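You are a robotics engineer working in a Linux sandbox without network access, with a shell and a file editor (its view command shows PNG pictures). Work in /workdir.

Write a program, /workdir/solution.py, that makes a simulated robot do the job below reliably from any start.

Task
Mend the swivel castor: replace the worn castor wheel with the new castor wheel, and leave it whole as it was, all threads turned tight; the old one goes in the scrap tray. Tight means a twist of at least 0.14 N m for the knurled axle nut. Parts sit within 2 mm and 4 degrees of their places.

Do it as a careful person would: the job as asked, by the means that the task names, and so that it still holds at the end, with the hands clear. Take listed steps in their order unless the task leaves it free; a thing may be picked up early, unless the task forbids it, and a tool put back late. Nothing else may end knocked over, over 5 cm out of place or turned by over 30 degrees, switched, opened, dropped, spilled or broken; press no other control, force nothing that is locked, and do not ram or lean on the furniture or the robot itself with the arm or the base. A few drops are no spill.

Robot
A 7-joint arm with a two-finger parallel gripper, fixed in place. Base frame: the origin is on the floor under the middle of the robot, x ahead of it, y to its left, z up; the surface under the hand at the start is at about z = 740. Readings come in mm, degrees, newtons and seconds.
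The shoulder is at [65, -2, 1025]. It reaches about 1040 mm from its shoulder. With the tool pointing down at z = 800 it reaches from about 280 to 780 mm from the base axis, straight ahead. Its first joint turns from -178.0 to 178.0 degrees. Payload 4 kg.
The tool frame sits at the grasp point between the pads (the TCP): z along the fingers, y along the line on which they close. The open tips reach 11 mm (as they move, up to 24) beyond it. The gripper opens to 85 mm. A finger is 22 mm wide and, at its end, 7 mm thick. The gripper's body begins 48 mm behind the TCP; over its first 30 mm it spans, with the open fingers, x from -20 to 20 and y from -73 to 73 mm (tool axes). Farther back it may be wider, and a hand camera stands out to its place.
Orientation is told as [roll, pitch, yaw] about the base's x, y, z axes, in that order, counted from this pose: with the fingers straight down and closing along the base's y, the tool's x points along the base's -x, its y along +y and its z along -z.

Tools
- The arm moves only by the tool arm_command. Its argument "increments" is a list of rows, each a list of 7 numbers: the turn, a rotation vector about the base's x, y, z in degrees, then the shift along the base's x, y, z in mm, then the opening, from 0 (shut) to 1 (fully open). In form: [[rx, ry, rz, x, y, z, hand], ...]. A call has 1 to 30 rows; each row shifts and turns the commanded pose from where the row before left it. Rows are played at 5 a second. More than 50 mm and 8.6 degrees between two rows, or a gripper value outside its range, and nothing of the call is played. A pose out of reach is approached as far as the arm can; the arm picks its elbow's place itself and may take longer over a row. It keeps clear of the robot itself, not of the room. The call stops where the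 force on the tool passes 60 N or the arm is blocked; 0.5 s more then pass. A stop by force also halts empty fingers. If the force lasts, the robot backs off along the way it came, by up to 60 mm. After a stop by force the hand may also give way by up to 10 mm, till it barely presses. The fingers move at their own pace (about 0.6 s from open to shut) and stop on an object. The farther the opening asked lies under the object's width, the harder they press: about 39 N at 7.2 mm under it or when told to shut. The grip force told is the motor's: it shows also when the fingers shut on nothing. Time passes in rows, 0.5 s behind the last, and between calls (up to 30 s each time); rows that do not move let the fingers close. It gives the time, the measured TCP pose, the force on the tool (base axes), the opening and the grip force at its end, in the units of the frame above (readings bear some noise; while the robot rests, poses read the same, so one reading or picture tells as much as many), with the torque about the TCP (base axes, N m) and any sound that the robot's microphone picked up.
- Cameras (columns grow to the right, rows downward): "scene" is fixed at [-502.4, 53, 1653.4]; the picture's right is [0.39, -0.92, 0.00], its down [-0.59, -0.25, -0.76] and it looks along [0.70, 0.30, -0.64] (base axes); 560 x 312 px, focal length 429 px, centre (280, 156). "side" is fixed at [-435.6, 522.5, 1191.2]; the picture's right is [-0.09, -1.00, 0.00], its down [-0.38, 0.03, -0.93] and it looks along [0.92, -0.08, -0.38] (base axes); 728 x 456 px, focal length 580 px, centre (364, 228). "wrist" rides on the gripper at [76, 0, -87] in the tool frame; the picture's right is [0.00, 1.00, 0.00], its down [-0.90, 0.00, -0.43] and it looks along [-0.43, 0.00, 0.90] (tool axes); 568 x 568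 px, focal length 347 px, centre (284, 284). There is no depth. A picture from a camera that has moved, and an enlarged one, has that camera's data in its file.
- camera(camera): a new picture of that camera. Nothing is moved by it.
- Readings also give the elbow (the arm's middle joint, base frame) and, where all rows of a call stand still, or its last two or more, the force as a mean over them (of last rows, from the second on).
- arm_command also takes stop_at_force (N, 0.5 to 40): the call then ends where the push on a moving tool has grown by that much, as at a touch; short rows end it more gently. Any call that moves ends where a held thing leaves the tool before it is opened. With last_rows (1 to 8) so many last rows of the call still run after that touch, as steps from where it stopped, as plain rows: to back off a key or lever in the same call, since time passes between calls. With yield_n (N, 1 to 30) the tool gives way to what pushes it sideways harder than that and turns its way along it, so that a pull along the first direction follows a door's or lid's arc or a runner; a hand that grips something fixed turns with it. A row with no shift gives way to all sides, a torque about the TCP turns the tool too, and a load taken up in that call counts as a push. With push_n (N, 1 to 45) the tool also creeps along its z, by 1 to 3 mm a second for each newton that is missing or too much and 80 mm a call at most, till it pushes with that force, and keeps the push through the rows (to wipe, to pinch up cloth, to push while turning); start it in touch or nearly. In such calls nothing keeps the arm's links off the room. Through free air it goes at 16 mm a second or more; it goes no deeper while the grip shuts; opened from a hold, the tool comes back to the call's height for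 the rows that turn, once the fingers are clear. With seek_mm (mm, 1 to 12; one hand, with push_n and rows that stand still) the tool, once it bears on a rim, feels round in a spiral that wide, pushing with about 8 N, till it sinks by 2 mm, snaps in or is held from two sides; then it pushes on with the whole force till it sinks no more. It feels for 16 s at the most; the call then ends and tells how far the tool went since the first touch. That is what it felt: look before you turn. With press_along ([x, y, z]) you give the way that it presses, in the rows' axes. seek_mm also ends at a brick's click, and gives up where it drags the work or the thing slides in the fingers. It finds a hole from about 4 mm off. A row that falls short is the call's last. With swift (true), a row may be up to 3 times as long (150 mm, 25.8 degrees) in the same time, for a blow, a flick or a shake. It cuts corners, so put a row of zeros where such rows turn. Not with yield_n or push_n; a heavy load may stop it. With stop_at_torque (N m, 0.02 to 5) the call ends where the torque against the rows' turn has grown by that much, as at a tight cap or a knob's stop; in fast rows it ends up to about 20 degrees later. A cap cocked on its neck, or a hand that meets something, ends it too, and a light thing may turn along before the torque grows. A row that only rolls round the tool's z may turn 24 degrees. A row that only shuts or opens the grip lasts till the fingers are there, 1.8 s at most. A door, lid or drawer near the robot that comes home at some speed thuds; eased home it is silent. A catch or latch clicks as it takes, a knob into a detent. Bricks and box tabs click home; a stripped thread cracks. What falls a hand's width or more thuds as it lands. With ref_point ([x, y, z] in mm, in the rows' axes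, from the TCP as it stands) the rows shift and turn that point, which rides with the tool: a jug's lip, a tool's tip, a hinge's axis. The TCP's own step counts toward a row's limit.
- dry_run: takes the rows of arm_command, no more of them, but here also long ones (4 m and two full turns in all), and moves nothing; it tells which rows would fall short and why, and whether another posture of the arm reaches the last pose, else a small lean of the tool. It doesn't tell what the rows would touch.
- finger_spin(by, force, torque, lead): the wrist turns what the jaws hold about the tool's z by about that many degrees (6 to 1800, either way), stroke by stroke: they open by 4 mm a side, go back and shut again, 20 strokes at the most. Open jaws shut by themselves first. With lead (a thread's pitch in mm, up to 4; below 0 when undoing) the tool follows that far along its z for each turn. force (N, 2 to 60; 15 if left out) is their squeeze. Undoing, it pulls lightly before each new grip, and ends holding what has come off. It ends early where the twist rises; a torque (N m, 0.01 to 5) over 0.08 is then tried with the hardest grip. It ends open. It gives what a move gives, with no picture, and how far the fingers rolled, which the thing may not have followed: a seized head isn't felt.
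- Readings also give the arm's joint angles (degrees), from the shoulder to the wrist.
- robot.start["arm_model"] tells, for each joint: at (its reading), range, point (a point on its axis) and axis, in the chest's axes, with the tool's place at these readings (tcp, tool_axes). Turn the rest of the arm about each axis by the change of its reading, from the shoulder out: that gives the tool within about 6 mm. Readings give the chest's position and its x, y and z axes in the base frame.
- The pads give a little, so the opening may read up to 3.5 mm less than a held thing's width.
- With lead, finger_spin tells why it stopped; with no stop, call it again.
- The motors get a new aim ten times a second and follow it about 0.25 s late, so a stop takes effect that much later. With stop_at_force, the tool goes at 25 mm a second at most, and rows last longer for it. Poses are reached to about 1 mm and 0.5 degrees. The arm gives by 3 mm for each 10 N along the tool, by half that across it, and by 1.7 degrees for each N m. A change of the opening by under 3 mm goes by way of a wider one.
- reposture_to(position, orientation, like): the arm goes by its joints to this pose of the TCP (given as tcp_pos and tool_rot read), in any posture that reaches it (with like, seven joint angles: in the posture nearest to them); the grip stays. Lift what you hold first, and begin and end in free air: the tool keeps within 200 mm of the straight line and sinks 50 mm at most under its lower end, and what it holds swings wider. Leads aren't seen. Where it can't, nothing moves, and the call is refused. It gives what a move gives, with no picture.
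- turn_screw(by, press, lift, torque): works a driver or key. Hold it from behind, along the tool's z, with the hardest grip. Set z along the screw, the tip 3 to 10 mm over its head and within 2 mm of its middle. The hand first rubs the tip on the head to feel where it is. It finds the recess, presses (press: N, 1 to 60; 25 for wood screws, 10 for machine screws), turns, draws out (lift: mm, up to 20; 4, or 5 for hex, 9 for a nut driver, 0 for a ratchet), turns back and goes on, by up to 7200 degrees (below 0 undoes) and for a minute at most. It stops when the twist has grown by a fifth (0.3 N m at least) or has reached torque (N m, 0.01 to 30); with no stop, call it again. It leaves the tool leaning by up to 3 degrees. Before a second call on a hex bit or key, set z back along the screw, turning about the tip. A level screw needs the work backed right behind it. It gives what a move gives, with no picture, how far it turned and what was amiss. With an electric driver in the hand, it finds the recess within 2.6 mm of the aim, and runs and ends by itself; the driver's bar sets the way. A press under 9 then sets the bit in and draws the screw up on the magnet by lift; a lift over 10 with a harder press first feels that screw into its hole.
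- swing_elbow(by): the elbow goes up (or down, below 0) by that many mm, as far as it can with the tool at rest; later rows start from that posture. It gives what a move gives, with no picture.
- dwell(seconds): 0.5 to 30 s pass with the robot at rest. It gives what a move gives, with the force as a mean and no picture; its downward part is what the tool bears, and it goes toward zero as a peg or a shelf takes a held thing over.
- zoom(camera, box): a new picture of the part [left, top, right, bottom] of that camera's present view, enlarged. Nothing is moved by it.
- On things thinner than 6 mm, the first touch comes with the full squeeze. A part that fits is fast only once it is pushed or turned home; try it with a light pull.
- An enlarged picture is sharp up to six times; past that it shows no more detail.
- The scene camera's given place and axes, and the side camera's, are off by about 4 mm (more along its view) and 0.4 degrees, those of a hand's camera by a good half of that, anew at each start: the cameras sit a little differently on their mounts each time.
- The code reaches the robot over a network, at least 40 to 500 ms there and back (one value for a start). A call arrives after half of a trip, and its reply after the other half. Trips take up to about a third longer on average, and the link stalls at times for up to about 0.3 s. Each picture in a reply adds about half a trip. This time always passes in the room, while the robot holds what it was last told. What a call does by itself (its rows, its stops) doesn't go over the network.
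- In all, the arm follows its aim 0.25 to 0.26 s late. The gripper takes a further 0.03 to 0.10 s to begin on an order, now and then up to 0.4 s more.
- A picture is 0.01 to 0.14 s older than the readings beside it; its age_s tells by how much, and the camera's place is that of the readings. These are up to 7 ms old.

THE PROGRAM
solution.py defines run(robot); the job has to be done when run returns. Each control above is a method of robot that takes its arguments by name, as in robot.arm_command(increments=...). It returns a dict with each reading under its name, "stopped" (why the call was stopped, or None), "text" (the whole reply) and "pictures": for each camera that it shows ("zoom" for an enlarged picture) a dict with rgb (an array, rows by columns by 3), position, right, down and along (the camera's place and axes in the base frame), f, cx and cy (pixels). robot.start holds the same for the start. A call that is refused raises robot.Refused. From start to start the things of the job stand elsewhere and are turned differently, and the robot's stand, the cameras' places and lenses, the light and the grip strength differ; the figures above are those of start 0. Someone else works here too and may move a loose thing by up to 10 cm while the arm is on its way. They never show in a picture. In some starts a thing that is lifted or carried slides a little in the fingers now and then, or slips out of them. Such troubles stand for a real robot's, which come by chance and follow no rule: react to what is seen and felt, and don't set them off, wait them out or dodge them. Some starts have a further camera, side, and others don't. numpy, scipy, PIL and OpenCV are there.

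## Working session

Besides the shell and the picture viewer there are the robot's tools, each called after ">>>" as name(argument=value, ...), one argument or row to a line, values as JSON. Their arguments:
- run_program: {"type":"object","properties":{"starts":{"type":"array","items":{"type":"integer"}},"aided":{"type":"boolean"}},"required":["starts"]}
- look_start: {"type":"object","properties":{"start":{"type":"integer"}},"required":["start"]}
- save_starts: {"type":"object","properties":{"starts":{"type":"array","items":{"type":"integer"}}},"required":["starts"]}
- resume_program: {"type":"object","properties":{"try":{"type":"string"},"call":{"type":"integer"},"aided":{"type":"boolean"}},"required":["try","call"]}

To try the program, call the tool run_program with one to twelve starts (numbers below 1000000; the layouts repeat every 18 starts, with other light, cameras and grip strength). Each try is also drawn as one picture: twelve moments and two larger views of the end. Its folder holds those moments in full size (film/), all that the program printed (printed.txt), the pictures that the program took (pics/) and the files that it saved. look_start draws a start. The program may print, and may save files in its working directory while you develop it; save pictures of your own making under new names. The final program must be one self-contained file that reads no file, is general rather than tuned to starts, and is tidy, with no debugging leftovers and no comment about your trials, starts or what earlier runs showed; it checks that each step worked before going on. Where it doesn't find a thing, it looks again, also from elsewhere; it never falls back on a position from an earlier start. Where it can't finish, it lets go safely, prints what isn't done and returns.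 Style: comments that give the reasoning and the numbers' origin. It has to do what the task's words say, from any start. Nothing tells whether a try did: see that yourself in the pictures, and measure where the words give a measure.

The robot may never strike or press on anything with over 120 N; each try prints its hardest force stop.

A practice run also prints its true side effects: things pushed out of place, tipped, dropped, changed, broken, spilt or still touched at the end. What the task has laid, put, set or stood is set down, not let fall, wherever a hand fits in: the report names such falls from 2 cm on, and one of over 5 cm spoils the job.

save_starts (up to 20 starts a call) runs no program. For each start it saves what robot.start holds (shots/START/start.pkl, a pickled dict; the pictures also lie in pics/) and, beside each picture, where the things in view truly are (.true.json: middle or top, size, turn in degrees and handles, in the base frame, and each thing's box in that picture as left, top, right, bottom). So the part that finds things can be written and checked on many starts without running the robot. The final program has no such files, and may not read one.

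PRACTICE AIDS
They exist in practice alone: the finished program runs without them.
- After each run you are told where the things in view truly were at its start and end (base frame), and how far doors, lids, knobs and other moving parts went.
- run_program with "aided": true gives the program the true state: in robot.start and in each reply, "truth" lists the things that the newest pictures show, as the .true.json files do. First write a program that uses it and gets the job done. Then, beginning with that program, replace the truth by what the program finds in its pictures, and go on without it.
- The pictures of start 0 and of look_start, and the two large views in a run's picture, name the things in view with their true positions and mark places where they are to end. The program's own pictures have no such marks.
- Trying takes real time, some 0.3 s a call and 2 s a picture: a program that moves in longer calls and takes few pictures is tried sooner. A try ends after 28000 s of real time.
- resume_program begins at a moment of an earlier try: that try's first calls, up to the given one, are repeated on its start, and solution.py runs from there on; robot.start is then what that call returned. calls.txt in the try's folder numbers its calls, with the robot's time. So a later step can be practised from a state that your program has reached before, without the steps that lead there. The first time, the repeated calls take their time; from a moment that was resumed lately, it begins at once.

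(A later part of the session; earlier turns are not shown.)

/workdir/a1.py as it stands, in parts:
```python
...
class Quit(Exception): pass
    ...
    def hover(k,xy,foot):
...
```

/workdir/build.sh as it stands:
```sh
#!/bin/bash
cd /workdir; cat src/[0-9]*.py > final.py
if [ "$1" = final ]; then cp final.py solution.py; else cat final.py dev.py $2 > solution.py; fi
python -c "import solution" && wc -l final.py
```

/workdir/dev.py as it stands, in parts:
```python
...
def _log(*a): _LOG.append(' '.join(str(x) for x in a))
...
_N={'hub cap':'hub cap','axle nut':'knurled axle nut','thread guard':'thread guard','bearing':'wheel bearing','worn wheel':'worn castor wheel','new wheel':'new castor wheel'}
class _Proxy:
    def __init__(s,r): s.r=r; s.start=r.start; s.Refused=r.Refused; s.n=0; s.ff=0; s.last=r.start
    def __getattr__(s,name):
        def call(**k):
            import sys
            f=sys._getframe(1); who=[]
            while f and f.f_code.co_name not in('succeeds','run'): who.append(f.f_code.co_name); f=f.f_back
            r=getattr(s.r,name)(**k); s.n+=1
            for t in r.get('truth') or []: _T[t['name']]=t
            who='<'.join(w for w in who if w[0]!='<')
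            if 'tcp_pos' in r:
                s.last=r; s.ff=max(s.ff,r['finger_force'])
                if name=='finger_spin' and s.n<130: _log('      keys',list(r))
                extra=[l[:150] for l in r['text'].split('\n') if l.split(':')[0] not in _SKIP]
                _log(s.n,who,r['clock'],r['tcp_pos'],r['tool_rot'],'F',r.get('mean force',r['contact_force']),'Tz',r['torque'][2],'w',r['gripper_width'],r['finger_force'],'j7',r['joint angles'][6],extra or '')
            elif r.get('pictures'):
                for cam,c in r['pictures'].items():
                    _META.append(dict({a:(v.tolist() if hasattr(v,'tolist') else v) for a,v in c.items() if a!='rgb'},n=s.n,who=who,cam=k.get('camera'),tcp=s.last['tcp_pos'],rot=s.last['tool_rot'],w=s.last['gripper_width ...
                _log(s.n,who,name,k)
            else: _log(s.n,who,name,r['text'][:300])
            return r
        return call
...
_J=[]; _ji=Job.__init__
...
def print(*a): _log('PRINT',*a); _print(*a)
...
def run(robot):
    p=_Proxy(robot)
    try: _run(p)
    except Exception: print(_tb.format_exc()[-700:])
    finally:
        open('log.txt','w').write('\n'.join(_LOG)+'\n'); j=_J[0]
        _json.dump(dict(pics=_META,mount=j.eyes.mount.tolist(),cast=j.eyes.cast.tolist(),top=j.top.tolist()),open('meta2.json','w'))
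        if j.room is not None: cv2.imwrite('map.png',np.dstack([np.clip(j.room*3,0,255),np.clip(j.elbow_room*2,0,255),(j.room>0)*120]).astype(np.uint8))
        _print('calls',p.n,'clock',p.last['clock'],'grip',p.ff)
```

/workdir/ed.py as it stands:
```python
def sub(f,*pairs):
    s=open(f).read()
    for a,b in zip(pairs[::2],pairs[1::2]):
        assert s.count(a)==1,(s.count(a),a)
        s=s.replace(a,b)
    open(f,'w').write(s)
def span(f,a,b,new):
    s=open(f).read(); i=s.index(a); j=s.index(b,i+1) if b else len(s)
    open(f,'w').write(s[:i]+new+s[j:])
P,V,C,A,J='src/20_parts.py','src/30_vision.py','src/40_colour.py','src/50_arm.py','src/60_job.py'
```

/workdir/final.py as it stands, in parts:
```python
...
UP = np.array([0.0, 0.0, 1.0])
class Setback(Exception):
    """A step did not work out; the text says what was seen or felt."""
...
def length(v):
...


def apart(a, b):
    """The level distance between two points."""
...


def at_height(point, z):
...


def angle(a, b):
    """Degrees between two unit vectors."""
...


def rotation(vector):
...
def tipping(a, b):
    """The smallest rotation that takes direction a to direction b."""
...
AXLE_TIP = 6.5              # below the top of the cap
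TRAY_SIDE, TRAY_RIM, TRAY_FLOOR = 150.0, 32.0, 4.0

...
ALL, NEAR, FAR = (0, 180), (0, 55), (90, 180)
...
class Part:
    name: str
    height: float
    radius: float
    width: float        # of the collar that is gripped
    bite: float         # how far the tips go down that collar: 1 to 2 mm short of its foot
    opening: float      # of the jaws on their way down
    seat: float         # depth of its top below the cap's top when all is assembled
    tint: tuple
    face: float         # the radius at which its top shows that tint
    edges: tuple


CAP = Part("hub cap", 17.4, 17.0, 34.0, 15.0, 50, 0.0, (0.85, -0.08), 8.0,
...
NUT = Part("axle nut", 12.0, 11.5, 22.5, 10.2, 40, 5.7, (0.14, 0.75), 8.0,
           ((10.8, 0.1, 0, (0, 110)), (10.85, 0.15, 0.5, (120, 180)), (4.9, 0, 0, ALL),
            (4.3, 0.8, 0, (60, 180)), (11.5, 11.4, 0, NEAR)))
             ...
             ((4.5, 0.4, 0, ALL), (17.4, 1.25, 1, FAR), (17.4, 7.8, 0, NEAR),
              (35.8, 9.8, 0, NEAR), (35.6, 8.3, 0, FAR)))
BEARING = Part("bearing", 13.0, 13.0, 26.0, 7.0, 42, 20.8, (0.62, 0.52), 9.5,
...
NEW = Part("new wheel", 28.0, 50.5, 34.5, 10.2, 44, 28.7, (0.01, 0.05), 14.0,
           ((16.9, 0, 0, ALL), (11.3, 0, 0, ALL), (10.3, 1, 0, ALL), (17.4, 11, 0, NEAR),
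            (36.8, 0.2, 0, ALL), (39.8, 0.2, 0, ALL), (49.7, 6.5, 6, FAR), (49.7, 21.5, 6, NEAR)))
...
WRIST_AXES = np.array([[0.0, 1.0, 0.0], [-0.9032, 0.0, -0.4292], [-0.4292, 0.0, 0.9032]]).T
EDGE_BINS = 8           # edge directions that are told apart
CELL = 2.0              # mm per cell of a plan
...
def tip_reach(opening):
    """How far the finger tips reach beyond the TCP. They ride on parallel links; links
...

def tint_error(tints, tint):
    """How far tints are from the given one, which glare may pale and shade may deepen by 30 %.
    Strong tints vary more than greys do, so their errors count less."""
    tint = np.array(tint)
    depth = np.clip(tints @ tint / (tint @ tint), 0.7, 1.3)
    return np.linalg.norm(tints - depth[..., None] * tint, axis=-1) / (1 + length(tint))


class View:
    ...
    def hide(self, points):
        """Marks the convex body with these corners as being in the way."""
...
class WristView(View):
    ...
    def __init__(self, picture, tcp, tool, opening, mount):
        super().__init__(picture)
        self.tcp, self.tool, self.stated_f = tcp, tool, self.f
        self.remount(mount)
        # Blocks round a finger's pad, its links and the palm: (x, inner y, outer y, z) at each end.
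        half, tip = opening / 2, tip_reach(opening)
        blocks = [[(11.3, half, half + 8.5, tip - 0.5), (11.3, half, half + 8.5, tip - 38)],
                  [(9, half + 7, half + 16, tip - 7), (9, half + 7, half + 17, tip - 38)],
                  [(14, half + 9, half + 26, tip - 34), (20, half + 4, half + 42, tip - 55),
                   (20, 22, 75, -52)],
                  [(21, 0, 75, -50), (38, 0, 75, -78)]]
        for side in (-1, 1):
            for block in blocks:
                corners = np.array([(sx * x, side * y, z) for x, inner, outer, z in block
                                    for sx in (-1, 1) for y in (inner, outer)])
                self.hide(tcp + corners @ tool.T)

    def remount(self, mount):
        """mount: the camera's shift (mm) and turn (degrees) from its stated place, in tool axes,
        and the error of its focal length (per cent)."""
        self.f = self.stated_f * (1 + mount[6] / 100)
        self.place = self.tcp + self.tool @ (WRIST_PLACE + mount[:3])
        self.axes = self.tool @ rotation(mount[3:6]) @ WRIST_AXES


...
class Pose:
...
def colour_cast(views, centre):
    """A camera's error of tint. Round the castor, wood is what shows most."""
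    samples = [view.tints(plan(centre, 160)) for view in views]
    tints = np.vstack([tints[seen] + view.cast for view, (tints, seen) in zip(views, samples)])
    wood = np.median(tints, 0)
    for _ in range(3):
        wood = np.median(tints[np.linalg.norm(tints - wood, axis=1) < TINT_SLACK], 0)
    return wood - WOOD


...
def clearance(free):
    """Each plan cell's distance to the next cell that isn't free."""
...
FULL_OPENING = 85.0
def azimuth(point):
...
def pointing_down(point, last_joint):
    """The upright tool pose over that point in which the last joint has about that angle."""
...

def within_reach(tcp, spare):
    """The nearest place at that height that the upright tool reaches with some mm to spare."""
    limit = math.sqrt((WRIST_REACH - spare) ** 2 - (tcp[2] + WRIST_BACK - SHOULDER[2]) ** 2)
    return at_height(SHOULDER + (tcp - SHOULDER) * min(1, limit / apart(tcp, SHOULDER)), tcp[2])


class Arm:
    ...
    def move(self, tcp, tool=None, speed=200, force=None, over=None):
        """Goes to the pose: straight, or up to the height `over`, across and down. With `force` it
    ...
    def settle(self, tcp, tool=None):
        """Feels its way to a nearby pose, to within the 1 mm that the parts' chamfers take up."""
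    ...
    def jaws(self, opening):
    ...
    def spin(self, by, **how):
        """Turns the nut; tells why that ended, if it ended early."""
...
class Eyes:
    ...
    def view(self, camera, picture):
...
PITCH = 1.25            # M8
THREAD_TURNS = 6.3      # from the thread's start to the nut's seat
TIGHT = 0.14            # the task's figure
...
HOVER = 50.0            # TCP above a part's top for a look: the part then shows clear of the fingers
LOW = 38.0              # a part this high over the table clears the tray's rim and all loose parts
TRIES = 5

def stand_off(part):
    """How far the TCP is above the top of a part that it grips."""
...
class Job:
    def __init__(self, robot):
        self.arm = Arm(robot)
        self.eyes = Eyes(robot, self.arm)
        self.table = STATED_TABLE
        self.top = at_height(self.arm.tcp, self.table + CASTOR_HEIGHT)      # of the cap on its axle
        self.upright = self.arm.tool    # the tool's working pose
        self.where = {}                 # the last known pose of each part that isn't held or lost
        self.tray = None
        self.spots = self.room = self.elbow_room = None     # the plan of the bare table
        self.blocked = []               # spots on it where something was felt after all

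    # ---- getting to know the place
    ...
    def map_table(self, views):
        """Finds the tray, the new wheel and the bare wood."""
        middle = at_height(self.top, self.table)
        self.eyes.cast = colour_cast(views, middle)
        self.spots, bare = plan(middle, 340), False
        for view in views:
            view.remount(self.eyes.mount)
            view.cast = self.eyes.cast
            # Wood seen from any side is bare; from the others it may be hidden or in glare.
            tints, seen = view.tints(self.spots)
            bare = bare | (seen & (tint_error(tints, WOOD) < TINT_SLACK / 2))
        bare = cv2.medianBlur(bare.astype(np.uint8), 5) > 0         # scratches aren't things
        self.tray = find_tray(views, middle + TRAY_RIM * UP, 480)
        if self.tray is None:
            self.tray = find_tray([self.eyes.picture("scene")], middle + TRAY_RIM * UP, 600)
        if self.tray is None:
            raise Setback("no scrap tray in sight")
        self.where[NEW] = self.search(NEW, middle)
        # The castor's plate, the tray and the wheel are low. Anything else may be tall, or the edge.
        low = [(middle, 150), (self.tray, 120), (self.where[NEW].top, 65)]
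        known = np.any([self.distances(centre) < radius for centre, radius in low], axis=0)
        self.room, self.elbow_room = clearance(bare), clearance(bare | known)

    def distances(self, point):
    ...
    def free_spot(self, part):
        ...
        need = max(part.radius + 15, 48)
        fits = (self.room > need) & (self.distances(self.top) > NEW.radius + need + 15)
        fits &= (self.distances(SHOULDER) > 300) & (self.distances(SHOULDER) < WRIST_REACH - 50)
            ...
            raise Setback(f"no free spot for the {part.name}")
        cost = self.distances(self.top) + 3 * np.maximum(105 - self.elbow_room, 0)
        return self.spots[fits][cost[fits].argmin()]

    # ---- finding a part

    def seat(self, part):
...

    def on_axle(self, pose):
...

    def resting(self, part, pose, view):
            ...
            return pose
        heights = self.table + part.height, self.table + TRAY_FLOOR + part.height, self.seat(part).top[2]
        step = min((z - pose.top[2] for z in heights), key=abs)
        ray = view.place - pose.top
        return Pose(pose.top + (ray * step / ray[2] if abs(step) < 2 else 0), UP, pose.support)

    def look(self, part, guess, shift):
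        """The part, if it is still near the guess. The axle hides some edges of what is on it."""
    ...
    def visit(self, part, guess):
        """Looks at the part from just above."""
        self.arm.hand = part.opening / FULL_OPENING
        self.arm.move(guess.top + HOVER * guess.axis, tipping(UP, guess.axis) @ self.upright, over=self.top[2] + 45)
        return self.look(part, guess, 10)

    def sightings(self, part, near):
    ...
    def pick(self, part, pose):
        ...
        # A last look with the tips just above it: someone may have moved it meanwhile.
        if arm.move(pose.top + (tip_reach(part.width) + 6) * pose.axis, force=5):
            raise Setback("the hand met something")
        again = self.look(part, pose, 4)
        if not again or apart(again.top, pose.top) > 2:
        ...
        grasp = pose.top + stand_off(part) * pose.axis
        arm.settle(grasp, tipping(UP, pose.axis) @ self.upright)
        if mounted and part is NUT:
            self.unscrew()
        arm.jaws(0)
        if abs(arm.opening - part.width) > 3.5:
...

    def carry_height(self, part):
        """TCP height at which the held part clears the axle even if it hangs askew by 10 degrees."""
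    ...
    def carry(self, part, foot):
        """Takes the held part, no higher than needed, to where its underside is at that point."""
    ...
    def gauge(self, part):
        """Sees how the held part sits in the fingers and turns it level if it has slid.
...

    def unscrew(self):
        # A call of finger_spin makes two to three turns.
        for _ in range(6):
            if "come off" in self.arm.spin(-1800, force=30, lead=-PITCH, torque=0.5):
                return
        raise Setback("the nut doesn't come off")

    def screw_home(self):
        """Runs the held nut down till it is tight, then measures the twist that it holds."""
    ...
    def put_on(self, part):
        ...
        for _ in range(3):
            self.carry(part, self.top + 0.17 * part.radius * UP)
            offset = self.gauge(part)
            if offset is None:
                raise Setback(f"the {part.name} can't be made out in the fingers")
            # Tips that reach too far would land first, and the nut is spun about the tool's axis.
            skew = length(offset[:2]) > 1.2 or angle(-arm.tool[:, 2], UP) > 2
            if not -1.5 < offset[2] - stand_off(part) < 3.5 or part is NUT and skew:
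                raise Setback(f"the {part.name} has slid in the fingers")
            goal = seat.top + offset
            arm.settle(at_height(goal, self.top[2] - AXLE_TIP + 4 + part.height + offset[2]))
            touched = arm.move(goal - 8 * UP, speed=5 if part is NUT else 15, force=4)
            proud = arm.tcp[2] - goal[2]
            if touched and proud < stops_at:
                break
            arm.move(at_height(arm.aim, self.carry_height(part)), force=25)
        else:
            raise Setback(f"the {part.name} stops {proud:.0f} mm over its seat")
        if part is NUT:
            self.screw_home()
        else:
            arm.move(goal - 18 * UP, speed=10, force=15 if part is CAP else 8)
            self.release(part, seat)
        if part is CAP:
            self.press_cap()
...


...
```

```bash
cd /workdir && cp -r src src_v1 && cat > /tmp/e.py <<'EOF'
from ed import *
sub(V,'''def tint_error(tints, tint):''','''def hand_blocks(opening):
    """Corners (tool frame) of convex blocks round each finger's pad, its links and the palm."""
    half, tip = opening / 2, tip_reach(opening)
    # A cross-section is (half width along x, inner y, outer y, z).
    blocks = [[(11.3, half, half + 8.5, tip - 0.5), (11.3, half, half + 8.5, tip - 38)],
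              [(9, half + 7, half + 16, tip - 7), (9, half + 7, half + 17, tip - 38)],
              [(14, half + 9, half + 26, tip - 34), (20, half + 4, half + 42, tip - 55), (20, 22, 75, -52)],
              [(21, 0, 75, -50), (38, 0, 75, -78)]]
    return [np.array([(sign * x, side * y, z) for x, inner, outer, z in block
                      for sign in (-1, 1) for y in (inner, outer)])
            for side in (-1, 1) for block in blocks]


def tint_error(tints, tint):''')
span(V,'''        # Blocks round a finger's pad''','''    def remount''','''        for corners in hand_blocks(opening):
            self.hide(tcp + corners @ tool.T)

''')
sub(P,'''TRAY_SIDE, TRAY_RIM''','''FORK_HEIGHT, BRACKET_HEIGHT = 29.0, 62.0    # what is under the wheel, and what holds the castor behind it
TRAY_SIDE, TRAY_RIM''')
sub(J,'''        self.spots = self.room = self.elbow_room = None     # the plan of the bare table
        self.blocked = []               # spots on it where something was felt after all
''','''        self.spots = self.relief = None     # a plan of the table, and the height of what stays on it
        self.blocked = []               # spots on it where something was felt after all
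        self.barred = []                # grips (place and tool pose) on which the hand met something
''',
'''        # The castor's plate, the tray and the wheel are low. Anything else may be tall, or the edge.
        low = [(middle, 150), (self.tray, 120), (self.where[NEW].top, 65)]
        known = np.any([self.distances(centre) < radius for centre, radius in low], axis=0)
        self.room, self.elbow_room = clearance(bare), clearance(bare | known)
''','''        # What is neither wheel, castor nor tray may be tall, or the table's edge.
        wheel, castor, tray = (self.distances(point) for point in (self.where[NEW].top, middle, self.tray))
        self.relief = np.select([bare, castor < 60, wheel < 65, tray < 120, castor < 150],
                                [0, FORK_HEIGHT, 1, TRAY_RIM, BRACKET_HEIGHT], TALL)
''',
'''(self.room > need) &''','''(clearance(self.relief == 0) > need) &''',
'''105 - self.elbow_room, 0)''','''105 - clearance(self.relief < TALL), 0)''',
'''TRIES = 5''','''TALL = 120.0            # the height assumed for unknown things: up to the camera when the tips are down
TRIES = 8''',
'''    # ---- finding a part
''','''    def crowding(self, part, tcp, tool):
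        """How deep the hand, with 3 mm to spare, would dip into things other than this part."""
        hand = np.vstack(hand_blocks(part.opening + 6) + [CAMERA_BODY])
        points = tcp + hand @ tool.T
        cells = np.rint((points - self.spots[0, 0]) / CELL).astype(int).clip(0, len(self.spots) - 1)
        floors = [self.table + self.relief[cells[:, 1], cells[:, 0]]]
        posts = [(self.top - AXLE_TIP * UP, 12)]
        for other, pose in self.where.items():
            if other is not part:
                posts += [(pose.top, other.width / 2), (pose.top - other.shoulder * UP, other.radius)]
        for top, radius in posts:
            floors.append(np.where(np.linalg.norm((points - top)[:, :2], axis=1) < radius + 2, top[2], 0))
        return np.clip(floors - points[:, 2], 0, 10).sum()

    def grip_tool(self, part, pose):
        """The tool's pose for gripping the part: along its axis, and turned so that it has room."""
        def cost(turn):
            failures = sum(apart(place, pose.top) < 10 and abs(tool[:, 1] @ tools[turn][:, 1]) > 0.9
                           for place, tool in self.barred)
            return self.crowding(part, grasp, tools[turn]) + 100 * failures + abs(turn) / 100

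        grasp = pose.top + stand_off(part) * pose.axis
        tools = {turn: tipping(UP, pose.axis) @ rotation(turn * UP) @ self.upright for turn in range(-90, 91, 15)
                 if abs(last_joint_for(grasp, self.upright) + turn) < 160}
        return tools[min(tools, key=cost)]

    # ---- finding a part
''',
'''        step = min((z - pose.top[2] for z in heights), key=abs)
        ray = view.place - pose.top
        return Pose(pose.top + (ray * step / ray[2] if abs(step) < 2 else 0), UP, pose.support)
''','''        step, ray = level - pose.top[2], view.place - pose.top
        # The shadow round a part's foot makes it look smaller, and so up to 4 mm too low.
        return Pose(pose.top + (ray * step / ray[2] if -2 < step < 6 else 0), UP, pose.support)
''',
'''        heights = self.table + part.height, self.table + TRAY_FLOOR + part.height, self.seat(part).top[2]
''','''        level = self.table + part.height + (TRAY_FLOOR if apart(pose.top, self.tray) < TRAY_SIDE / 2 else 0)
        if self.on_axle(pose):
            level = self.seat(part).top[2]
''',
'''        self.arm.hand = part.opening / FULL_OPENING
        self.arm.move(guess.top + HOVER * guess.axis, tipping(UP, guess.axis) @ self.upright, over=self.top[2] + 45)
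        return self.look(part, guess, 10)
''','''        arm, hover, clear = self.arm, guess.top + HOVER * guess.axis, self.top[2] + 35
        arm.hand = part.opening / FULL_OPENING
        arm.move(at_height(hover, max(hover[2], clear)), self.grip_tool(part, guess), over=clear)
        self.approach(guess, hover)
        return self.look(part, guess, 10)

    def approach(self, pose, tcp):
        """Feels its way toward a part, and remembers it if this way of gripping is barred."""
        if length(tcp - self.arm.aim) > 3 and self.arm.move(tcp, force=5):
            self.barred.append((pose.top, self.arm.tool))
            raise Setback("the hand met something")
''',
'''        if arm.move(pose.top + (tip_reach(part.width) + 6) * pose.axis, force=5):
            raise Setback("the hand met something")
''','''        self.approach(pose, pose.top + (tip_reach(part.width) + 6) * pose.axis)
''',
'''        arm.settle(grasp, tipping(UP, pose.axis) @ self.upright)
        if mounted and part is NUT:
            self.unscrew()
''','''        self.approach(pose, grasp)
        arm.settle(grasp, tipping(-arm.aim_tool[:, 2], pose.axis) @ arm.aim_tool)
        if mounted and part is NUT:
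            self.unscrew(pose)
''',
'''    def unscrew(self):
        # A call of finger_spin makes two to three turns.
        for _ in range(6):
            if "come off" in self.arm.spin(-1800, force=30, lead=-PITCH, torque=0.5):
                return
        raise Setback("the nut doesn't come off")
''','''    def unscrew(self, pose):
        # A nut that has dropped onto the thread's start catches there till it is turned in a little.
        if pose.top[2] > self.seat(NUT).top[2] + PITCH * (THREAD_TURNS - 1):
            self.arm.spin(90, force=30, lead=PITCH, torque=TIGHT)
        for _ in range(4):          # a call of finger_spin makes two to three turns
            stop = self.arm.spin(-1800, force=30, lead=-PITCH, torque=0.5)
            if stop:
                break
        if "come off" not in stop:
            self.arm.jaws(NUT.opening)
            raise Setback(f"the nut doesn't come off: {stop or 'it goes on turning'}")
''')
span(J,'''        for _ in range(3):
            self.carry(part, self.top + 0.17''','''        if part is NUT:
            self.screw_home()''','''        self.carry(part, self.top + 0.17 * part.radius * UP)
        offset = self.gauge(part)
        if offset is None:
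            raise Setback(f"the {part.name} can't be made out in the fingers")
        # Tips that reach too far would land first, and the nut is spun about the tool's axis.
        skew = length(offset[:2]) > 1.2 or angle(-arm.tool[:, 2], UP) > 2
        if not -1.5 < offset[2] - stand_off(part) < 3.5 or part is NUT and skew:
            raise Setback(f"the {part.name} doesn't sit right in the fingers")
        goal = seat.top + offset
        start = self.top[2] - AXLE_TIP + 4 + part.height + offset[2]
        # Each move ends up to 1.5 mm off by chance, a little more than the chamfers take up.
        for _ in range(5):
            arm.settle(at_height(goal, start))
            touched = arm.move(goal - 8 * UP, speed=5 if part is NUT else 15, force=4)
            proud = arm.tcp[2] - goal[2]
            if touched and proud < stops_at:
                break
            start = arm.tcp[2] + 4
            arm.move(at_height(arm.aim, start), force=25)
        else:
            arm.move(at_height(arm.aim, self.carry_height(part)), force=25)
            raise Setback(f"the {part.name} stops {proud:.0f} mm over its seat")
''')
sub(V,'''EDGE_BINS = 8 ''','''CAMERA_BODY = np.array([(x, y, -80.0) for x in (65, 95) for y in (-45, 0, 45)])      # its underside
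EDGE_BINS = 8 ''')
sub(A,'''def within_reach''','''def last_joint_for(point, tool):
    """The reverse: about the last joint's angle when the tool has that pose over that point."""
    return (math.degrees(math.atan2(-tool[0, 1], tool[1, 1])) - azimuth(point)) % 360 - 180


def within_reach''')
sub(P,'''    edges: tuple
''','''    edges: tuple
    shoulder: float = 0.0       # how far below the top it has its full radius
''','''(35.8, 9.8, 0, NEAR), (35.6, 8.3, 0, FAR)))''','''(35.8, 9.8, 0, NEAR), (35.6, 8.3, 0, FAR)), shoulder=8.0)''')
sub('dev.py','''        if j.room is not None: cv2.imwrite('map.png',np.dstack([np.clip(j.room*3,0,255),np.clip(j.elbow_room*2,0,255),(j.room>0)*120]).astype(np.uint8))''',
'''        if j.relief is not None: cv2.imwrite('map.png',(j.relief*2).astype(np.uint8))''',
'''                if name=='finger_spin' and s.n<130: _log('      keys',list(r))
''','',
'''r=getattr(s.r,name)(**k); s.n+=1''','''r=_do(s,name,k); s.n+=1''',
'''class _Proxy:''','''def _do(s,name,k): return getattr(s.r,name)(**k)
class _Proxy:''')
EOF
python /tmp/e.py 2>&1 || PYTHONPATH=. python /tmp/e.py
cat > drop.py <<'EOF'

# ---- DEV: lets parts go at random moments, to exercise the recoveries
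_D=dict(held=None,left=None,rng=None,p=0.6,n={},done=[])
def _do(s,name,k):
    arm=_J[0].arm
    if _D['rng'] is None: _D['rng']=np.random.default_rng(int(_time.time()*1e6)%2**32)
    rng=_D['rng']
    if arm.held is not _D['held']:
        _D['held']=arm.held; _D['left']=None
        if arm.held:
            import sys
            f=sys._getframe(1)
            while f.f_code.co_name!='succeeds': f=f.f_back
            key=f.f_locals['name']
            if key not in _D['n'] and rng.random()<_D['p']: _D['left']=rng.uniform(*_D.get('range',(0,75))); _D['key']=key
            _D['n'][key]=1
    if name=='arm_command' and arm.held and _D['left'] is not None:
        rows=[list(r) for r in k['increments']]; p=arm.aim.copy()
        for i,r in enumerate(rows):
            q=p+r[3:6]; a,b=apart(p,_J[0].top)-_D['left'],apart(q,_J[0].top)-_D['left']; p=q
            if a*b<=0:
                part=arm.held; _D['left']=None
                rows=(rows+[[0.0]*7 for _ in range(4)])[:i+3]
                for r in rows[i:]: r[6]=(part.width+10)/85
                s.r.arm_command(increments=rows[:30])
                r=dict(s.r.arm_command(increments=[[0.0]*7]*6)); r['stopped']='the held thing left the tool'; r['text']+='\nstopped: the held thing left the tool'
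                s.r.dwell(seconds=2)
                t=[t for c in s.start['pictures'] for t in _pic(s,c) if t['name']==_N[part.name]]
                t=t[0] if t else None
                print('DROP',_D['key'],t and 'r %.0f z %s tilt %s'%(apart(np.array(t['centre']),_J[0].top),t['foot_top_z'],t['tilt']))
                return r
    return getattr(s.r,name)(**k)
def _pic(s,c): return s.camera(camera=c).get('truth') or []
EOF
./build.sh dev drop.py; python - <<'EOF'
import final as S,numpy as np
for a in (-120,-90,0,90,150):
    p=np.array([400,300,800.]); print(a,S.last_joint_for(p,S.pointing_down(p,a)))
EOF
```

```text
1119 final.py
-120 -120.00000000000001
-90 -90.00000000000003
0 -2.842170943040401e-14
90 90.0
150 150.0
```

>>> run_program(
  starts=[100,101,102,103,104,105,106,107,108,109,110,111],
  aided=true,
)

```text
start 100: the program ran to its end; ended at 145 s after 112 calls; force stops 0; side effects: none; picture: runs/020_start100/film.png
truly, at the start (base frame, mm): new castor wheel middle [226.0, 527.0, 754.0], turned 110.0 degrees; thread guard middle [410.0, 481.0, 803.0], turned -45.0 degrees; hub cap middle [410.0, 481.0, 817.0], turned -45.0 degrees; worn castor wheel middle [410.0, 481.0, 783.0], turned -45.0 degrees; castor scrap top [615.0, 363.0, 744.0], turned -54.0 degrees
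truly, at the end (base frame, mm): new castor wheel middle [226.0, 527.0, 754.0], turned 110.0 degrees; thread guard middle [410.0, 481.0, 803.0], turned -45.0 degrees; knurled axle nut middle [410.0, 481.0, 814.0], turned -45.0 degrees; hub cap middle [374.0, 684.0, 749.0], turned -54.0 degrees; worn castor wheel middle [410.0, 481.0, 783.0], turned -45.0 degrees; castor scrap top [615.0, 363.0, 744.0], turned -54.0 degrees; purple gift box middle [159.0, 732.0, 757.0], turned -45.0 degrees; castor leaflet middle [684.0, 633.0, 873.0], turned -51.0 degrees; scrap tray middle [615.0, 363.0, 756.0], turned -54.0 degrees
DROP take off the hub cap r 206 z [740.0, 758.0] tilt 0
Trying to take off the hub cap: the hub cap has left the fingers.
Trying to take off the hub cap: the arm stopped short: out of reach.
Trying to take off the hub cap: the arm stopped short: out of reach.
Trying to take off the hub cap: the arm stopped short: out of reach.
Trying to take off the hub cap: the arm stopped short: out of reach.
Trying to take off the hub cap: the arm stopped short: out of reach.
Trying to take off the hub cap: the arm stopped short: out of reach.
Trying to take off the hub cap: the arm stopped short: out of reach.
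Not done: take off the hub cap; take off the axle nut; take off the thread guard; take off the bearing; put the worn wheel in the scrap tray; fit the new wheel; fit the bearing; fit the thread guard; fit the axle nut; fit the hub cap.
calls 110 clock 145.2 grip 23.8

start 101: the program ran to its end; ended at 970 s after 607 calls; force stops 0; side effects: none; picture: runs/020_start101/film.png
truly, at the start (base frame, mm): new castor wheel middle [619.0, 137.0, 754.0], turned 28.0 degrees; thread guard middle [630.0, 0.0, 803.0], turned -90.0 degrees; hub cap middle [630.0, 0.0, 817.0], turned -90.0 degrees; worn castor wheel middle [630.0, 0.0, 783.0], turned -90.0 degrees; castor scrap top [659.0, -221.0, 744.0], turned -102.0 degrees; purple gift box middle [630.0, 355.0, 757.0], turned -90.0 degrees
truly, at the end (base frame, mm): new castor wheel middle [619.0, 137.0, 754.0], turned 28.0 degrees; wheel bearing middle [517.0, -6.0, 747.0], turned -89.0 degrees; thread guard middle [715.0, 102.0, 745.0], turned -55.0 degrees; knurled axle nut middle [542.0, 72.0, 746.0], turned -105.0 degrees; hub cap middle [542.0, -72.0, 749.0], turned -90.0 degrees; worn castor wheel middle [628.0, -38.0, 794.0], turned -115.0 degrees; castor scrap top [659.0, -221.0, 744.0], turned -102.0 degrees
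DROP take off the thread guard r 44 z [784.0, 820.0] tilt 16
Trying to take off the thread guard: the thread guard has left the fingers.
DROP take off the bearing r 0 z [792.0, 805.0] tilt 0
Trying to take off the bearing: the bearing has left the fingers.
DROP put the worn wheel in the scrap tray r 38 z [736.0, 851.0] tilt 54
Trying to put the worn wheel in the scrap tray: the worn wheel has left the fingers.
Trying to put the worn wheel in the scrap tray: the worn wheel is nowhere to be seen.
Trying to put the worn wheel in the scrap tray: the worn wheel is nowhere to be seen.
Trying to put the worn wheel in the scrap tray: the worn wheel is nowhere to be seen.
Trying to put the worn wheel in the scrap tray: the worn wheel is nowhere to be seen.
Trying to put the worn wheel in the scrap tray: the worn wheel is nowhere to be seen.
Trying to put the worn wheel in the scrap tray: the worn wheel is nowhere to be seen.
Trying to put the worn wheel in the scrap tray: the arm stopped short: out of reach.
Not done: put the worn wheel in the scrap tray; fit the new wheel; fit the bearing; fit the thread guard; fit the axle nut; fit the hub cap.
calls 601 clock 969.9 grip 36.4

start 102: the program ran to its end; ended at 214 s after 162 calls; force stops 0; side effects: none; picture: runs/020_start102/film.png
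truly, at the start (base frame, mm): new castor wheel middle [642.0, 100.0, 754.0], turned 166.0 degrees; thread guard middle [680.0, -50.0, 803.0], turned -90.0 degrees; hub cap middle [680.0, -50.0, 817.0], turned -90.0 degrees; worn castor wheel middle [680.0, -50.0, 783.0], turned -90.0 degrees; castor scrap top [648.0, -251.0, 744.0], turned -101.0 degrees; scrap tray middle [648.0, -251.0, 756.0], turned -101.0 degrees
truly, at the end (base frame, mm): new castor wheel middle [589.0, 128.0, 754.0], turned 164.0 degrees; thread guard middle [680.0, -50.0, 803.0], turned -90.0 degrees; knurled axle nut middle [680.0, -50.0, 814.0], turned -90.0 degrees; hub cap middle [699.0, 20.0, 749.0], turned 27.0 degrees; worn castor wheel middle [680.0, -50.0, 783.0], turned -90.0 degrees; castor scrap top [648.0, -251.0, 744.0], turned -101.0 degrees; castor leaflet middle [984.0, -32.0, 873.0], turned -89.0 degrees; scrap tray middle [648.0, -251.0, 756.0], turned -101.0 degrees; purple gift box middle [680.0, 305.0, 757.0], turned -90.0 degrees
DROP take off the hub cap r 73 z [740.0, 757.0] tilt 180
Trying to take off the hub cap: the hub cap has left the fingers.
Trying to take off the hub cap: the hub cap has moved.
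Trying to take off the hub cap: the hub cap has moved.
Trying to take off the hub cap: the hub cap has moved.
Trying to take off the hub cap: the hub cap has moved.
Trying to take off the hub cap: the hub cap has moved.
Trying to take off the hub cap: the hub cap has moved.
Trying to take off the hub cap: the hub cap has moved.
Not done: take off the hub cap; take off the axle nut; take off the thread guard; take off the bearing; put the worn wheel in the scrap tray; fit the new wheel; fit the bearing; fit the thread guard; fit the axle nut; fit the hub cap.
calls 160 clock 214.4 grip 33.1

start 103: the program ran to its end; ended at 926 s after 652 calls; force stops 0; side effects: none; picture: runs/020_start103/film.png
truly, at the start (base frame, mm): new castor wheel middle [612.0, 202.0, 754.0], turned -72.0 degrees; thread guard middle [630.0, 50.0, 803.0], turned -90.0 degrees; hub cap middle [630.0, 50.0, 817.0], turned -90.0 degrees; worn castor wheel middle [630.0, 50.0, 783.0], turned -90.0 degrees; castor scrap top [728.0, -164.0, 744.0], turned -73.0 degrees; scrap tray middle [728.0, -164.0, 756.0], turned -73.0 degrees
truly, at the end (base frame, mm): new castor wheel middle [612.0, 202.0, 754.0], turned -72.0 degrees; wheel bearing middle [673.0, 111.0, 747.0], turned -98.0 degrees; thread guard middle [606.0, -79.0, 745.0], turned -45.0 degrees; knurled axle nut middle [542.0, 122.0, 746.0], turned 80.0 degrees; hub cap middle [543.0, -23.0, 749.0], turned -90.0 degrees; worn castor wheel middle [628.0, 36.0, 814.0], turned -117.0 degrees; castor scrap top [728.0, -164.0, 744.0], turned -73.0 degrees; castor leaflet middle [943.0, 80.0, 873.0], turned -92.0 degrees; scrap tray middle [728.0, -164.0, 756.0], turned -73.0 degrees
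DROP take off the thread guard r 43 z [784.0, 820.0] tilt 15
Trying to take off the thread guard: the thread guard has left the fingers.
DROP take off the bearing r 74 z [740.0, 753.0] tilt 0
Trying to take off the bearing: the bearing has left the fingers.
DROP put the worn wheel in the scrap tray r 14 z [756.0, 871.0] tilt 67
Trying to put the worn wheel in the scrap tray: the worn wheel has left the fingers.
Trying to put the worn wheel in the scrap tray: the worn wheel is nowhere to be seen.
Trying to put the worn wheel in the scrap tray: the worn wheel is nowhere to be seen.
Trying to put the worn wheel in the scrap tray: the worn wheel is nowhere to be seen.
Trying to put the worn wheel in the scrap tray: the worn wheel is nowhere to be seen.
Trying to put the worn wheel in the scrap tray: the worn wheel is nowhere to be seen.
Trying to put the worn wheel in the scrap tray: the worn wheel is nowhere to be seen.
Trying to put the worn wheel in the scrap tray: the worn wheel is nowhere to be seen.
Not done: put the worn wheel in the scrap tray; fit the new wheel; fit the bearing; fit the thread guard; fit the axle nut; fit the hub cap.
calls 646 clock 925.4 grip 30.3

start 104: the program ran to its end; ended at 184 s after 145 calls; force stops 0; side effects: castor cap on the floor; picture: runs/020_start104/film.png
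truly, at the start (base frame, mm): new castor wheel middle [643.0, 105.0, 754.0], turned 49.0 degrees; thread guard middle [630.0, -50.0, 803.0], turned -90.0 degrees; hub cap middle [630.0, -50.0, 817.0], turned -90.0 degrees; worn castor wheel middle [630.0, -50.0, 783.0], turned -90.0 degrees; castor scrap top [682.0, -250.0, 744.0], turned -65.0 degrees
truly, at the end (base frame, mm): new castor wheel middle [643.0, 105.0, 754.0], turned 49.0 degrees; thread guard middle [630.0, -50.0, 803.0], turned -90.0 degrees; knurled axle nut middle [630.0, -50.0, 814.0], turned -90.0 degrees; worn castor wheel middle [630.0, -50.0, 783.0], turned -90.0 degrees; castor scrap top [682.0, -250.0, 744.0], turned -65.0 degrees; castor leaflet middle [926.0, -16.0, 873.0], turned -88.0 degrees; scrap tray middle [682.0, -250.0, 756.0], turned -65.0 degrees; purple gift box middle [630.0, 305.0, 757.0], turned -90.0 degrees
DROP take off the hub cap r 385 z [0.0, 17.0] tilt 0
Trying to take off the hub cap: the hub cap has left the fingers.
Trying to take off the hub cap: the hub cap is nowhere to be seen.
Trying to take off the hub cap: the arm stopped short: out of reach.
Trying to take off the hub cap: the arm stopped short: out of reach.
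Trying to take off the hub cap: the arm stopped short: out of reach.
Trying to take off the hub cap: the arm stopped short: out of reach.
Trying to take off the hub cap: the arm stopped short: out of reach.
Trying to take off the hub cap: the arm stopped short: out of reach.
Not done: take off the hub cap; take off the axle nut; take off the thread guard; take off the bearing; put the worn wheel in the scrap tray; fit the new wheel; fit the bearing; fit the thread guard; fit the axle nut; fit the hub cap.
calls 143 clock 184.0 grip 39.5

start 105: the program ran to its end; ended at 214 s after 191 calls; force stops 2, the hardest at 60 N; side effects: none; picture: runs/020_start105/film.png
truly, at the start (base frame, mm): new castor wheel middle [589.0, 210.0, 754.0], turned 6.0 degrees; thread guard middle [630.0, 50.0, 803.0], turned -90.0 degrees; hub cap middle [630.0, 50.0, 817.0], turned -90.0 degrees; worn castor wheel middle [630.0, 50.0, 783.0], turned -90.0 degrees; castor scrap top [692.0, -189.0, 744.0], turned -93.0 degrees
truly, at the end (base frame, mm): new castor wheel middle [589.0, 210.0, 754.0], turned 6.0 degrees; thread guard middle [630.0, 50.0, 803.0], turned -90.0 degrees; knurled axle nut middle [630.0, 50.0, 814.0], turned -90.0 degrees; hub cap middle [517.0, -17.0, 757.0], turned 137.0 degrees; worn castor wheel middle [630.0, 50.0, 783.0], turned -90.0 degrees; castor scrap top [692.0, -189.0, 744.0], turned -93.0 degrees; scrap tray middle [692.0, -189.0, 756.0], turned -93.0 degrees
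DROP take off the hub cap r 131 z [733.0, 781.0] tilt 90
Trying to take off the hub cap: the hub cap has left the fingers.
Trying to take off the hub cap: the arm stopped short: stopped in row 6: the arm was blocked (upper arm on something outside); the commanded pose is now the measured one.
Trying to take off the hub cap: the arm stopped short: stopped in row 6: the arm was blocked (upper arm on something outside); the commanded pose is now the measured one.
Trying to take off the hub cap: the arm stopped short: stopped in row 6: the arm was blocked (upper arm on something outside); the commanded pose is now the measured one.
Trying to take off the hub cap: the arm stopped short: stopped in row 10: the arm was blocked (hand on something outside); the commanded pose is now the measured one.
Trying to take off the hub cap: the arm stopped short: stopped in row 11: the force on the tool passed its limit at 60 N (the readings are from after the stop); the commanded pose is now the measured one.
Trying to take off the hub cap: the arm stopped short: stopped in row 5: the arm was blocked (forearm on something outside); the commanded pose is now the measured one.
Trying to take off the hub cap: the arm stopped short: stopped in row 11: the force on the tool passed its limit at 60 N (the readings are from after the stop); the commanded pose is now the measured one.
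Not done: take off the hub cap; take off the axle nut; take off the thread guard; take off the bearing; put the worn wheel in the scrap tray; fit the new wheel; fit the bearing; fit the thread guard; fit the axle nut; fit the hub cap.
calls 189 clock 214.2 grip 33.1

start 106: the program ran to its end; ended at 155 s after 111 calls; force stops 0; side effects: none; picture: runs/020_start106/film.png
truly, at the start (base frame, mm): new castor wheel middle [551.0, 188.0, 754.0], turned 110.0 degrees; thread guard middle [580.0, 50.0, 803.0], turned -90.0 degrees; hub cap middle [580.0, 50.0, 817.0], turned -90.0 degrees; worn castor wheel middle [580.0, 50.0, 783.0], turned -90.0 degrees; castor scrap top [609.0, -152.0, 744.0], turned -111.0 degrees
truly, at the end (base frame, mm): new castor wheel middle [551.0, 188.0, 754.0], turned 110.0 degrees; thread guard middle [580.0, 50.0, 803.0], turned -90.0 degrees; hub cap middle [580.0, 50.0, 818.0], turned -93.0 degrees; worn castor wheel middle [580.0, 50.0, 783.0], turned -90.0 degrees; castor scrap top [609.0, -152.0, 744.0], turned -111.0 degrees; scrap tray middle [609.0, -152.0, 756.0], turned -111.0 degrees; castor leaflet middle [859.0, 156.0, 873.0], turned -84.0 degrees; purple gift box middle [580.0, 405.0, 757.0], turned -90.0 degrees
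DROP take off the hub cap r 0 z [809.0, 827.0] tilt 0
Trying to take off the hub cap: the hub cap has left the fingers.
Trying to take off the hub cap: the arm stopped short: stopped in row 12: the arm was blocked (upper arm on something outside); the commanded pose is now the measured one.
Trying to take off the hub cap: the arm stopped short: stopped in row 2: the arm was blocked (upper arm on something outside); the commanded pose is now the measured one.
Trying to take off the hub cap: the arm stopped short: stopped in row 2: the arm was blocked (upper arm on something outside); the commanded pose is now the measured one.
Trying to take off the hub cap: the arm stopped short: stopped in row 4: the arm was blocked (upper arm on something outside); the commanded pose is now the measured one.
Trying to take off the hub cap: the arm stopped short: stopped in row 4: the arm was blocked (upper arm on something outside); the commanded pose is now the measured one.
Trying to take off the hub cap: the arm stopped short: stopped in row 5: the arm was blocked (upper arm on something outside); the commanded pose is now the measured one.
Trying to take off the hub cap: the arm stopped short: stopped in row 5: the arm was blocked (upper arm on something outside); the commanded pose is now the measured one.
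Not done: take off the hub cap; take off the axle nut; take off the thread guard; take off the bearing; put the worn wheel in the scrap tray; fit the new wheel; fit the bearing; fit the thread guard; fit the axle nut; fit the hub cap.
calls 109 clock 155.1 grip 22.1

start 107: the program ran to its end; ended at 143 s after 121 calls; force stops 0; side effects: none; picture: runs/020_start107/film.png
truly, at the start (base frame, mm): new castor wheel middle [520.0, 66.0, 754.0], turned -115.0 degrees; thread guard middle [630.0, -50.0, 803.0], turned -90.0 degrees; hub cap middle [630.0, -50.0, 817.0], turned -90.0 degrees; worn castor wheel middle [630.0, -50.0, 783.0], turned -90.0 degrees; castor scrap top [610.0, -261.0, 744.0], turned -102.0 degrees; purple gift box middle [630.0, 305.0, 757.0], turned -90.0 degrees
truly, at the end (base frame, mm): new castor wheel middle [520.0, 66.0, 754.0], turned -115.0 degrees; thread guard middle [630.0, -50.0, 803.0], turned -90.0 degrees; knurled axle nut middle [630.0, -50.0, 814.0], turned -90.0 degrees; hub cap middle [759.0, 238.0, 749.0], turned -131.0 degrees; worn castor wheel middle [630.0, -50.0, 783.0], turned -90.0 degrees; castor scrap top [610.0, -261.0, 744.0], turned -102.0 degrees; castor leaflet middle [908.0, 4.0, 873.0], turned -89.0 degrees; purple gift box middle [630.0, 305.0, 757.0], turned -90.0 degrees; scrap tray middle [610.0, -261.0, 756.0], turned -102.0 degrees
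DROP take off the hub cap r 315 z [740.0, 757.0] tilt 0
Trying to take off the hub cap: the hub cap has left the fingers.
Trying to take off the hub cap: the arm stopped short: out of reach.
Trying to take off the hub cap: the arm stopped short: out of reach.
Trying to take off the hub cap: the arm stopped short: out of reach.
Trying to take off the hub cap: the arm stopped short: out of reach.
Trying to take off the hub cap: the arm stopped short: out of reach.
Trying to take off the hub cap: the arm stopped short: out of reach.
Trying to take off the hub cap: the arm stopped short: out of reach.
Not done: take off the hub cap; take off the axle nut; take off the thread guard; take off the bearing; put the worn wheel in the scrap tray; fit the new wheel; fit the bearing; fit the thread guard; fit the axle nut; fit the hub cap.
calls 119 clock 143.4 grip 39.2

start 108: the program ran to its end; ended at 711 s after 486 calls; force stops 0; side effects: none; picture: runs/020_start108/film.png
truly, at the start (base frame, mm): new castor wheel middle [143.0, 557.0, 754.0], turned -125.0 degrees; thread guard middle [300.0, 480.0, 803.0], turned 0.0 degrees; hub cap middle [300.0, 480.0, 817.0], turned 0.0 degrees; worn castor wheel middle [300.0, 480.0, 783.0], turned 0.0 degrees; castor scrap top [507.0, 436.0, 744.0], turned 19.0 degrees; purple gift box middle [-55.0, 480.0, 757.0], turned 0.0 degrees; pink gift box middle [-255.0, 408.0, 757.0], turned 0.0 degrees
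truly, at the end (base frame, mm): new castor wheel middle [143.0, 557.0, 754.0], turned -125.0 degrees; wheel bearing middle [300.0, 480.0, 798.0], turned 0.0 degrees; thread guard middle [287.0, 365.0, 745.0], turned -84.0 degrees; knurled axle nut middle [228.0, 392.0, 746.0], turned -11.0 degrees; hub cap middle [195.0, 461.0, 749.0], turned -10.0 degrees; worn castor wheel middle [300.0, 480.0, 783.0], turned 0.0 degrees; castor scrap top [507.0, 436.0, 744.0], turned 19.0 degrees
DROP take off the hub cap r 168 z [740.0, 757.0] tilt 0
Trying to take off the hub cap: the hub cap has left the fingers.
Trying to take off the hub cap: the hub cap is no longer where it was seen.
DROP take off the thread guard r 116 z [740.0, 750.0] tilt 180
Trying to take off the thread guard: the thread guard has left the fingers.
Trying to take off the thread guard: the thread guard is nowhere to be seen.
Trying to take off the thread guard: the thread guard is nowhere to be seen.
Trying to take off the thread guard: the thread guard is nowhere to be seen.
Trying to take off the thread guard: the thread guard is nowhere to be seen.
Trying to take off the thread guard: the thread guard is nowhere to be seen.
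Trying to take off the thread guard: the arm stopped short: out of reach.
Trying to take off the thread guard: the arm stopped short: out of reach.
Not done: take off the thread guard; take off the bearing; put the worn wheel in the scrap tray; fit the new wheel; fit the bearing; fit the thread guard; fit the axle nut; fit the hub cap.
calls 482 clock 710.5 grip 40.5

start 109: the program ran to its end; ended at 532 s after 310 calls; force stops 0; side effects: pressed on wallx- with the arm or base; picture: runs/020_start109/film.png
truly, at the start (base frame, mm): new castor wheel middle [690.0, 96.0, 754.0], turned -31.0 degrees; thread guard middle [680.0, -50.0, 803.0], turned -90.0 degrees; hub cap middle [680.0, -50.0, 817.0], turned -90.0 degrees; worn castor wheel middle [680.0, -50.0, 783.0], turned -90.0 degrees; castor scrap top [723.0, -284.0, 744.0], turned -105.0 degrees
truly, at the end (base frame, mm): new castor wheel middle [690.0, 96.0, 754.0], turned -31.0 degrees; wheel bearing middle [680.0, -50.0, 798.0], turned -90.0 degrees; thread guard middle [674.0, -56.0, 811.0], turned -86.0 degrees; knurled axle nut middle [591.0, 22.0, 746.0], turned -154.0 degrees; hub cap middle [593.0, -122.0, 749.0], turned -90.0 degrees; worn castor wheel middle [680.0, -50.0, 783.0], turned -90.0 degrees; castor scrap top [723.0, -284.0, 744.0], turned -105.0 degrees; scrap tray middle [723.0, -284.0, 756.0], turned -105.0 degrees; castor leaflet middle [973.0, 21.0, 873.0], turned -86.0 degrees; purple gift box middle [680.0, 305.0, 757.0], turned -90.0 degrees
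DROP take off the axle nut r 29 z [797.0, 812.0] tilt 7
Trying to take off the axle nut: the axle nut has left the fingers.
DROP take off the thread guard r 8 z [777.0, 846.0] tilt 37
Trying to take off the thread guard: the thread guard has left the fingers.
Trying to take off the thread guard: the thread guard is nowhere to be seen.
Trying to take off the thread guard: the thread guard is nowhere to be seen.
Trying to take off the thread guard: the arm stopped short: stopped in row 9: the arm was blocked (upper arm on something outside); the commanded pose is now the measured one.
Trying to take off the thread guard: the arm stopped short: stopped in row 5: the arm was blocked (upper arm on something outside); the commanded pose is now the measured one.
Trying to take off the thread guard: the arm stopped short: stopped in row 5: the arm was blocked (upper arm on something outside); the commanded pose is now the measured one.
Trying to take off the thread guard: the arm stopped short: stopped in row 5: the arm was blocked (upper arm on something outside); the commanded pose is now the measured one.
Trying to take off the thread guard: the arm stopped short: stopped in row 5: the arm was blocked (upper arm on something outside); the commanded pose is now the measured one.
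Not done: take off the thread guard; take off the bearing; put the worn wheel in the scrap tray; fit the new wheel; fit the bearing; fit the thread guard; fit the axle nut; fit the hub cap.
calls 306 clock 532.3 grip 24.0

start 110: the program ran to its end; ended at 128 s after 114 calls; force stops 0; side effects: none; picture: runs/020_start110/film.png
truly, at the start (base frame, mm): new castor wheel middle [412.0, -46.0, 754.0], turned -79.0 degrees; thread guard middle [530.0, 0.0, 803.0], turned -90.0 degrees; hub cap middle [530.0, 0.0, 817.0], turned -90.0 degrees; worn castor wheel middle [530.0, 0.0, 783.0], turned -90.0 degrees; castor scrap top [570.0, -200.0, 744.0], turned -97.0 degrees; scrap tray middle [570.0, -200.0, 756.0], turned -97.0 degrees
truly, at the end (base frame, mm): new castor wheel middle [412.0, -46.0, 754.0], turned -79.0 degrees; thread guard middle [530.0, 0.0, 803.0], turned -90.0 degrees; hub cap middle [530.0, 0.0, 818.0], turned -91.0 degrees; worn castor wheel middle [530.0, 0.0, 783.0], turned -90.0 degrees; scrap tray middle [570.0, -200.0, 756.0], turned -97.0 degrees; castor leaflet middle [814.0, -18.0, 873.0], turned -88.0 degrees; purple gift box middle [530.0, 355.0, 757.0], turned -90.0 degrees
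DROP take off the hub cap r 0 z [809.0, 827.0] tilt 0
Trying to take off the hub cap: the hub cap has left the fingers.
Trying to take off the hub cap: the arm stopped short: out of reach.
Trying to take off the hub cap: the arm stopped short: out of reach.
Trying to take off the hub cap: the arm stopped short: out of reach.
Trying to take off the hub cap: the arm stopped short: out of reach.
Trying to take off the hub cap: the arm stopped short: out of reach.
Trying to take off the hub cap: the arm stopped short: out of reach.
Trying to take off the hub cap: the arm stopped short: out of reach.
Not done: take off the hub cap; take off the axle nut; take off the thread guard; take off the bearing; put the worn wheel in the scrap tray; fit the new wheel; fit the bearing; fit the thread guard; fit the axle nut; fit the hub cap.
calls 112 clock 128.2 grip 28.5

start 111: the program ran to its end; ended at 742 s after 558 calls; force stops 0; side effects: none; picture: runs/020_start111/film.png
truly, at the start (base frame, mm): new castor wheel middle [665.0, 132.0, 754.0], turned 95.0 degrees; thread guard middle [730.0, 0.0, 803.0], turned -90.0 degrees; hub cap middle [730.0, 0.0, 817.0], turned -90.0 degrees; worn castor wheel middle [730.0, 0.0, 783.0], turned -90.0 degrees; castor scrap top [749.0, -172.0, 744.0], turned -97.0 degrees
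truly, at the end (base frame, mm): new castor wheel middle [665.0, 132.0, 754.0], turned 95.0 degrees; thread guard middle [730.0, 0.0, 803.0], turned -90.0 degrees; knurled axle nut middle [623.0, 37.0, 746.0], turned 75.0 degrees; hub cap middle [655.0, -64.0, 749.0], turned 109.0 degrees; worn castor wheel middle [730.0, 0.0, 783.0], turned -90.0 degrees; castor scrap top [749.0, -172.0, 744.0], turned -97.0 degrees; scrap tray middle [749.0, -172.0, 756.0], turned -97.0 degrees; castor leaflet middle [1032.0, 18.0, 873.0], turned -86.0 degrees
DROP take off the hub cap r 99 z [740.0, 757.0] tilt 180
Trying to take off the hub cap: the hub cap has left the fingers.
DROP take off the thread guard r 0 z [798.0, 808.0] tilt 0
Trying to take off the thread guard: the thread guard has left the fingers.
Trying to take off the thread guard: the thread guard is nowhere to be seen.
Trying to take off the thread guard: the thread guard is nowhere to be seen.
Trying to take off the thread guard: the thread guard is nowhere to be seen.
Trying to take off the thread guard: the thread guard is nowhere to be seen.
Trying to take off the thread guard: the thread guard is nowhere to be seen.
Trying to take off the thread guard: the thread guard is nowhere to be seen.
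Trying to take off the thread guard: the thread guard is nowhere to be seen.
Not done: take off the thread guard; take off the bearing; put the worn wheel in the scrap tray; fit the new wheel; fit the bearing; fit the thread guard; fit the axle nut; fit the hub cap.
calls 554 clock 742.1 grip 28.1
```

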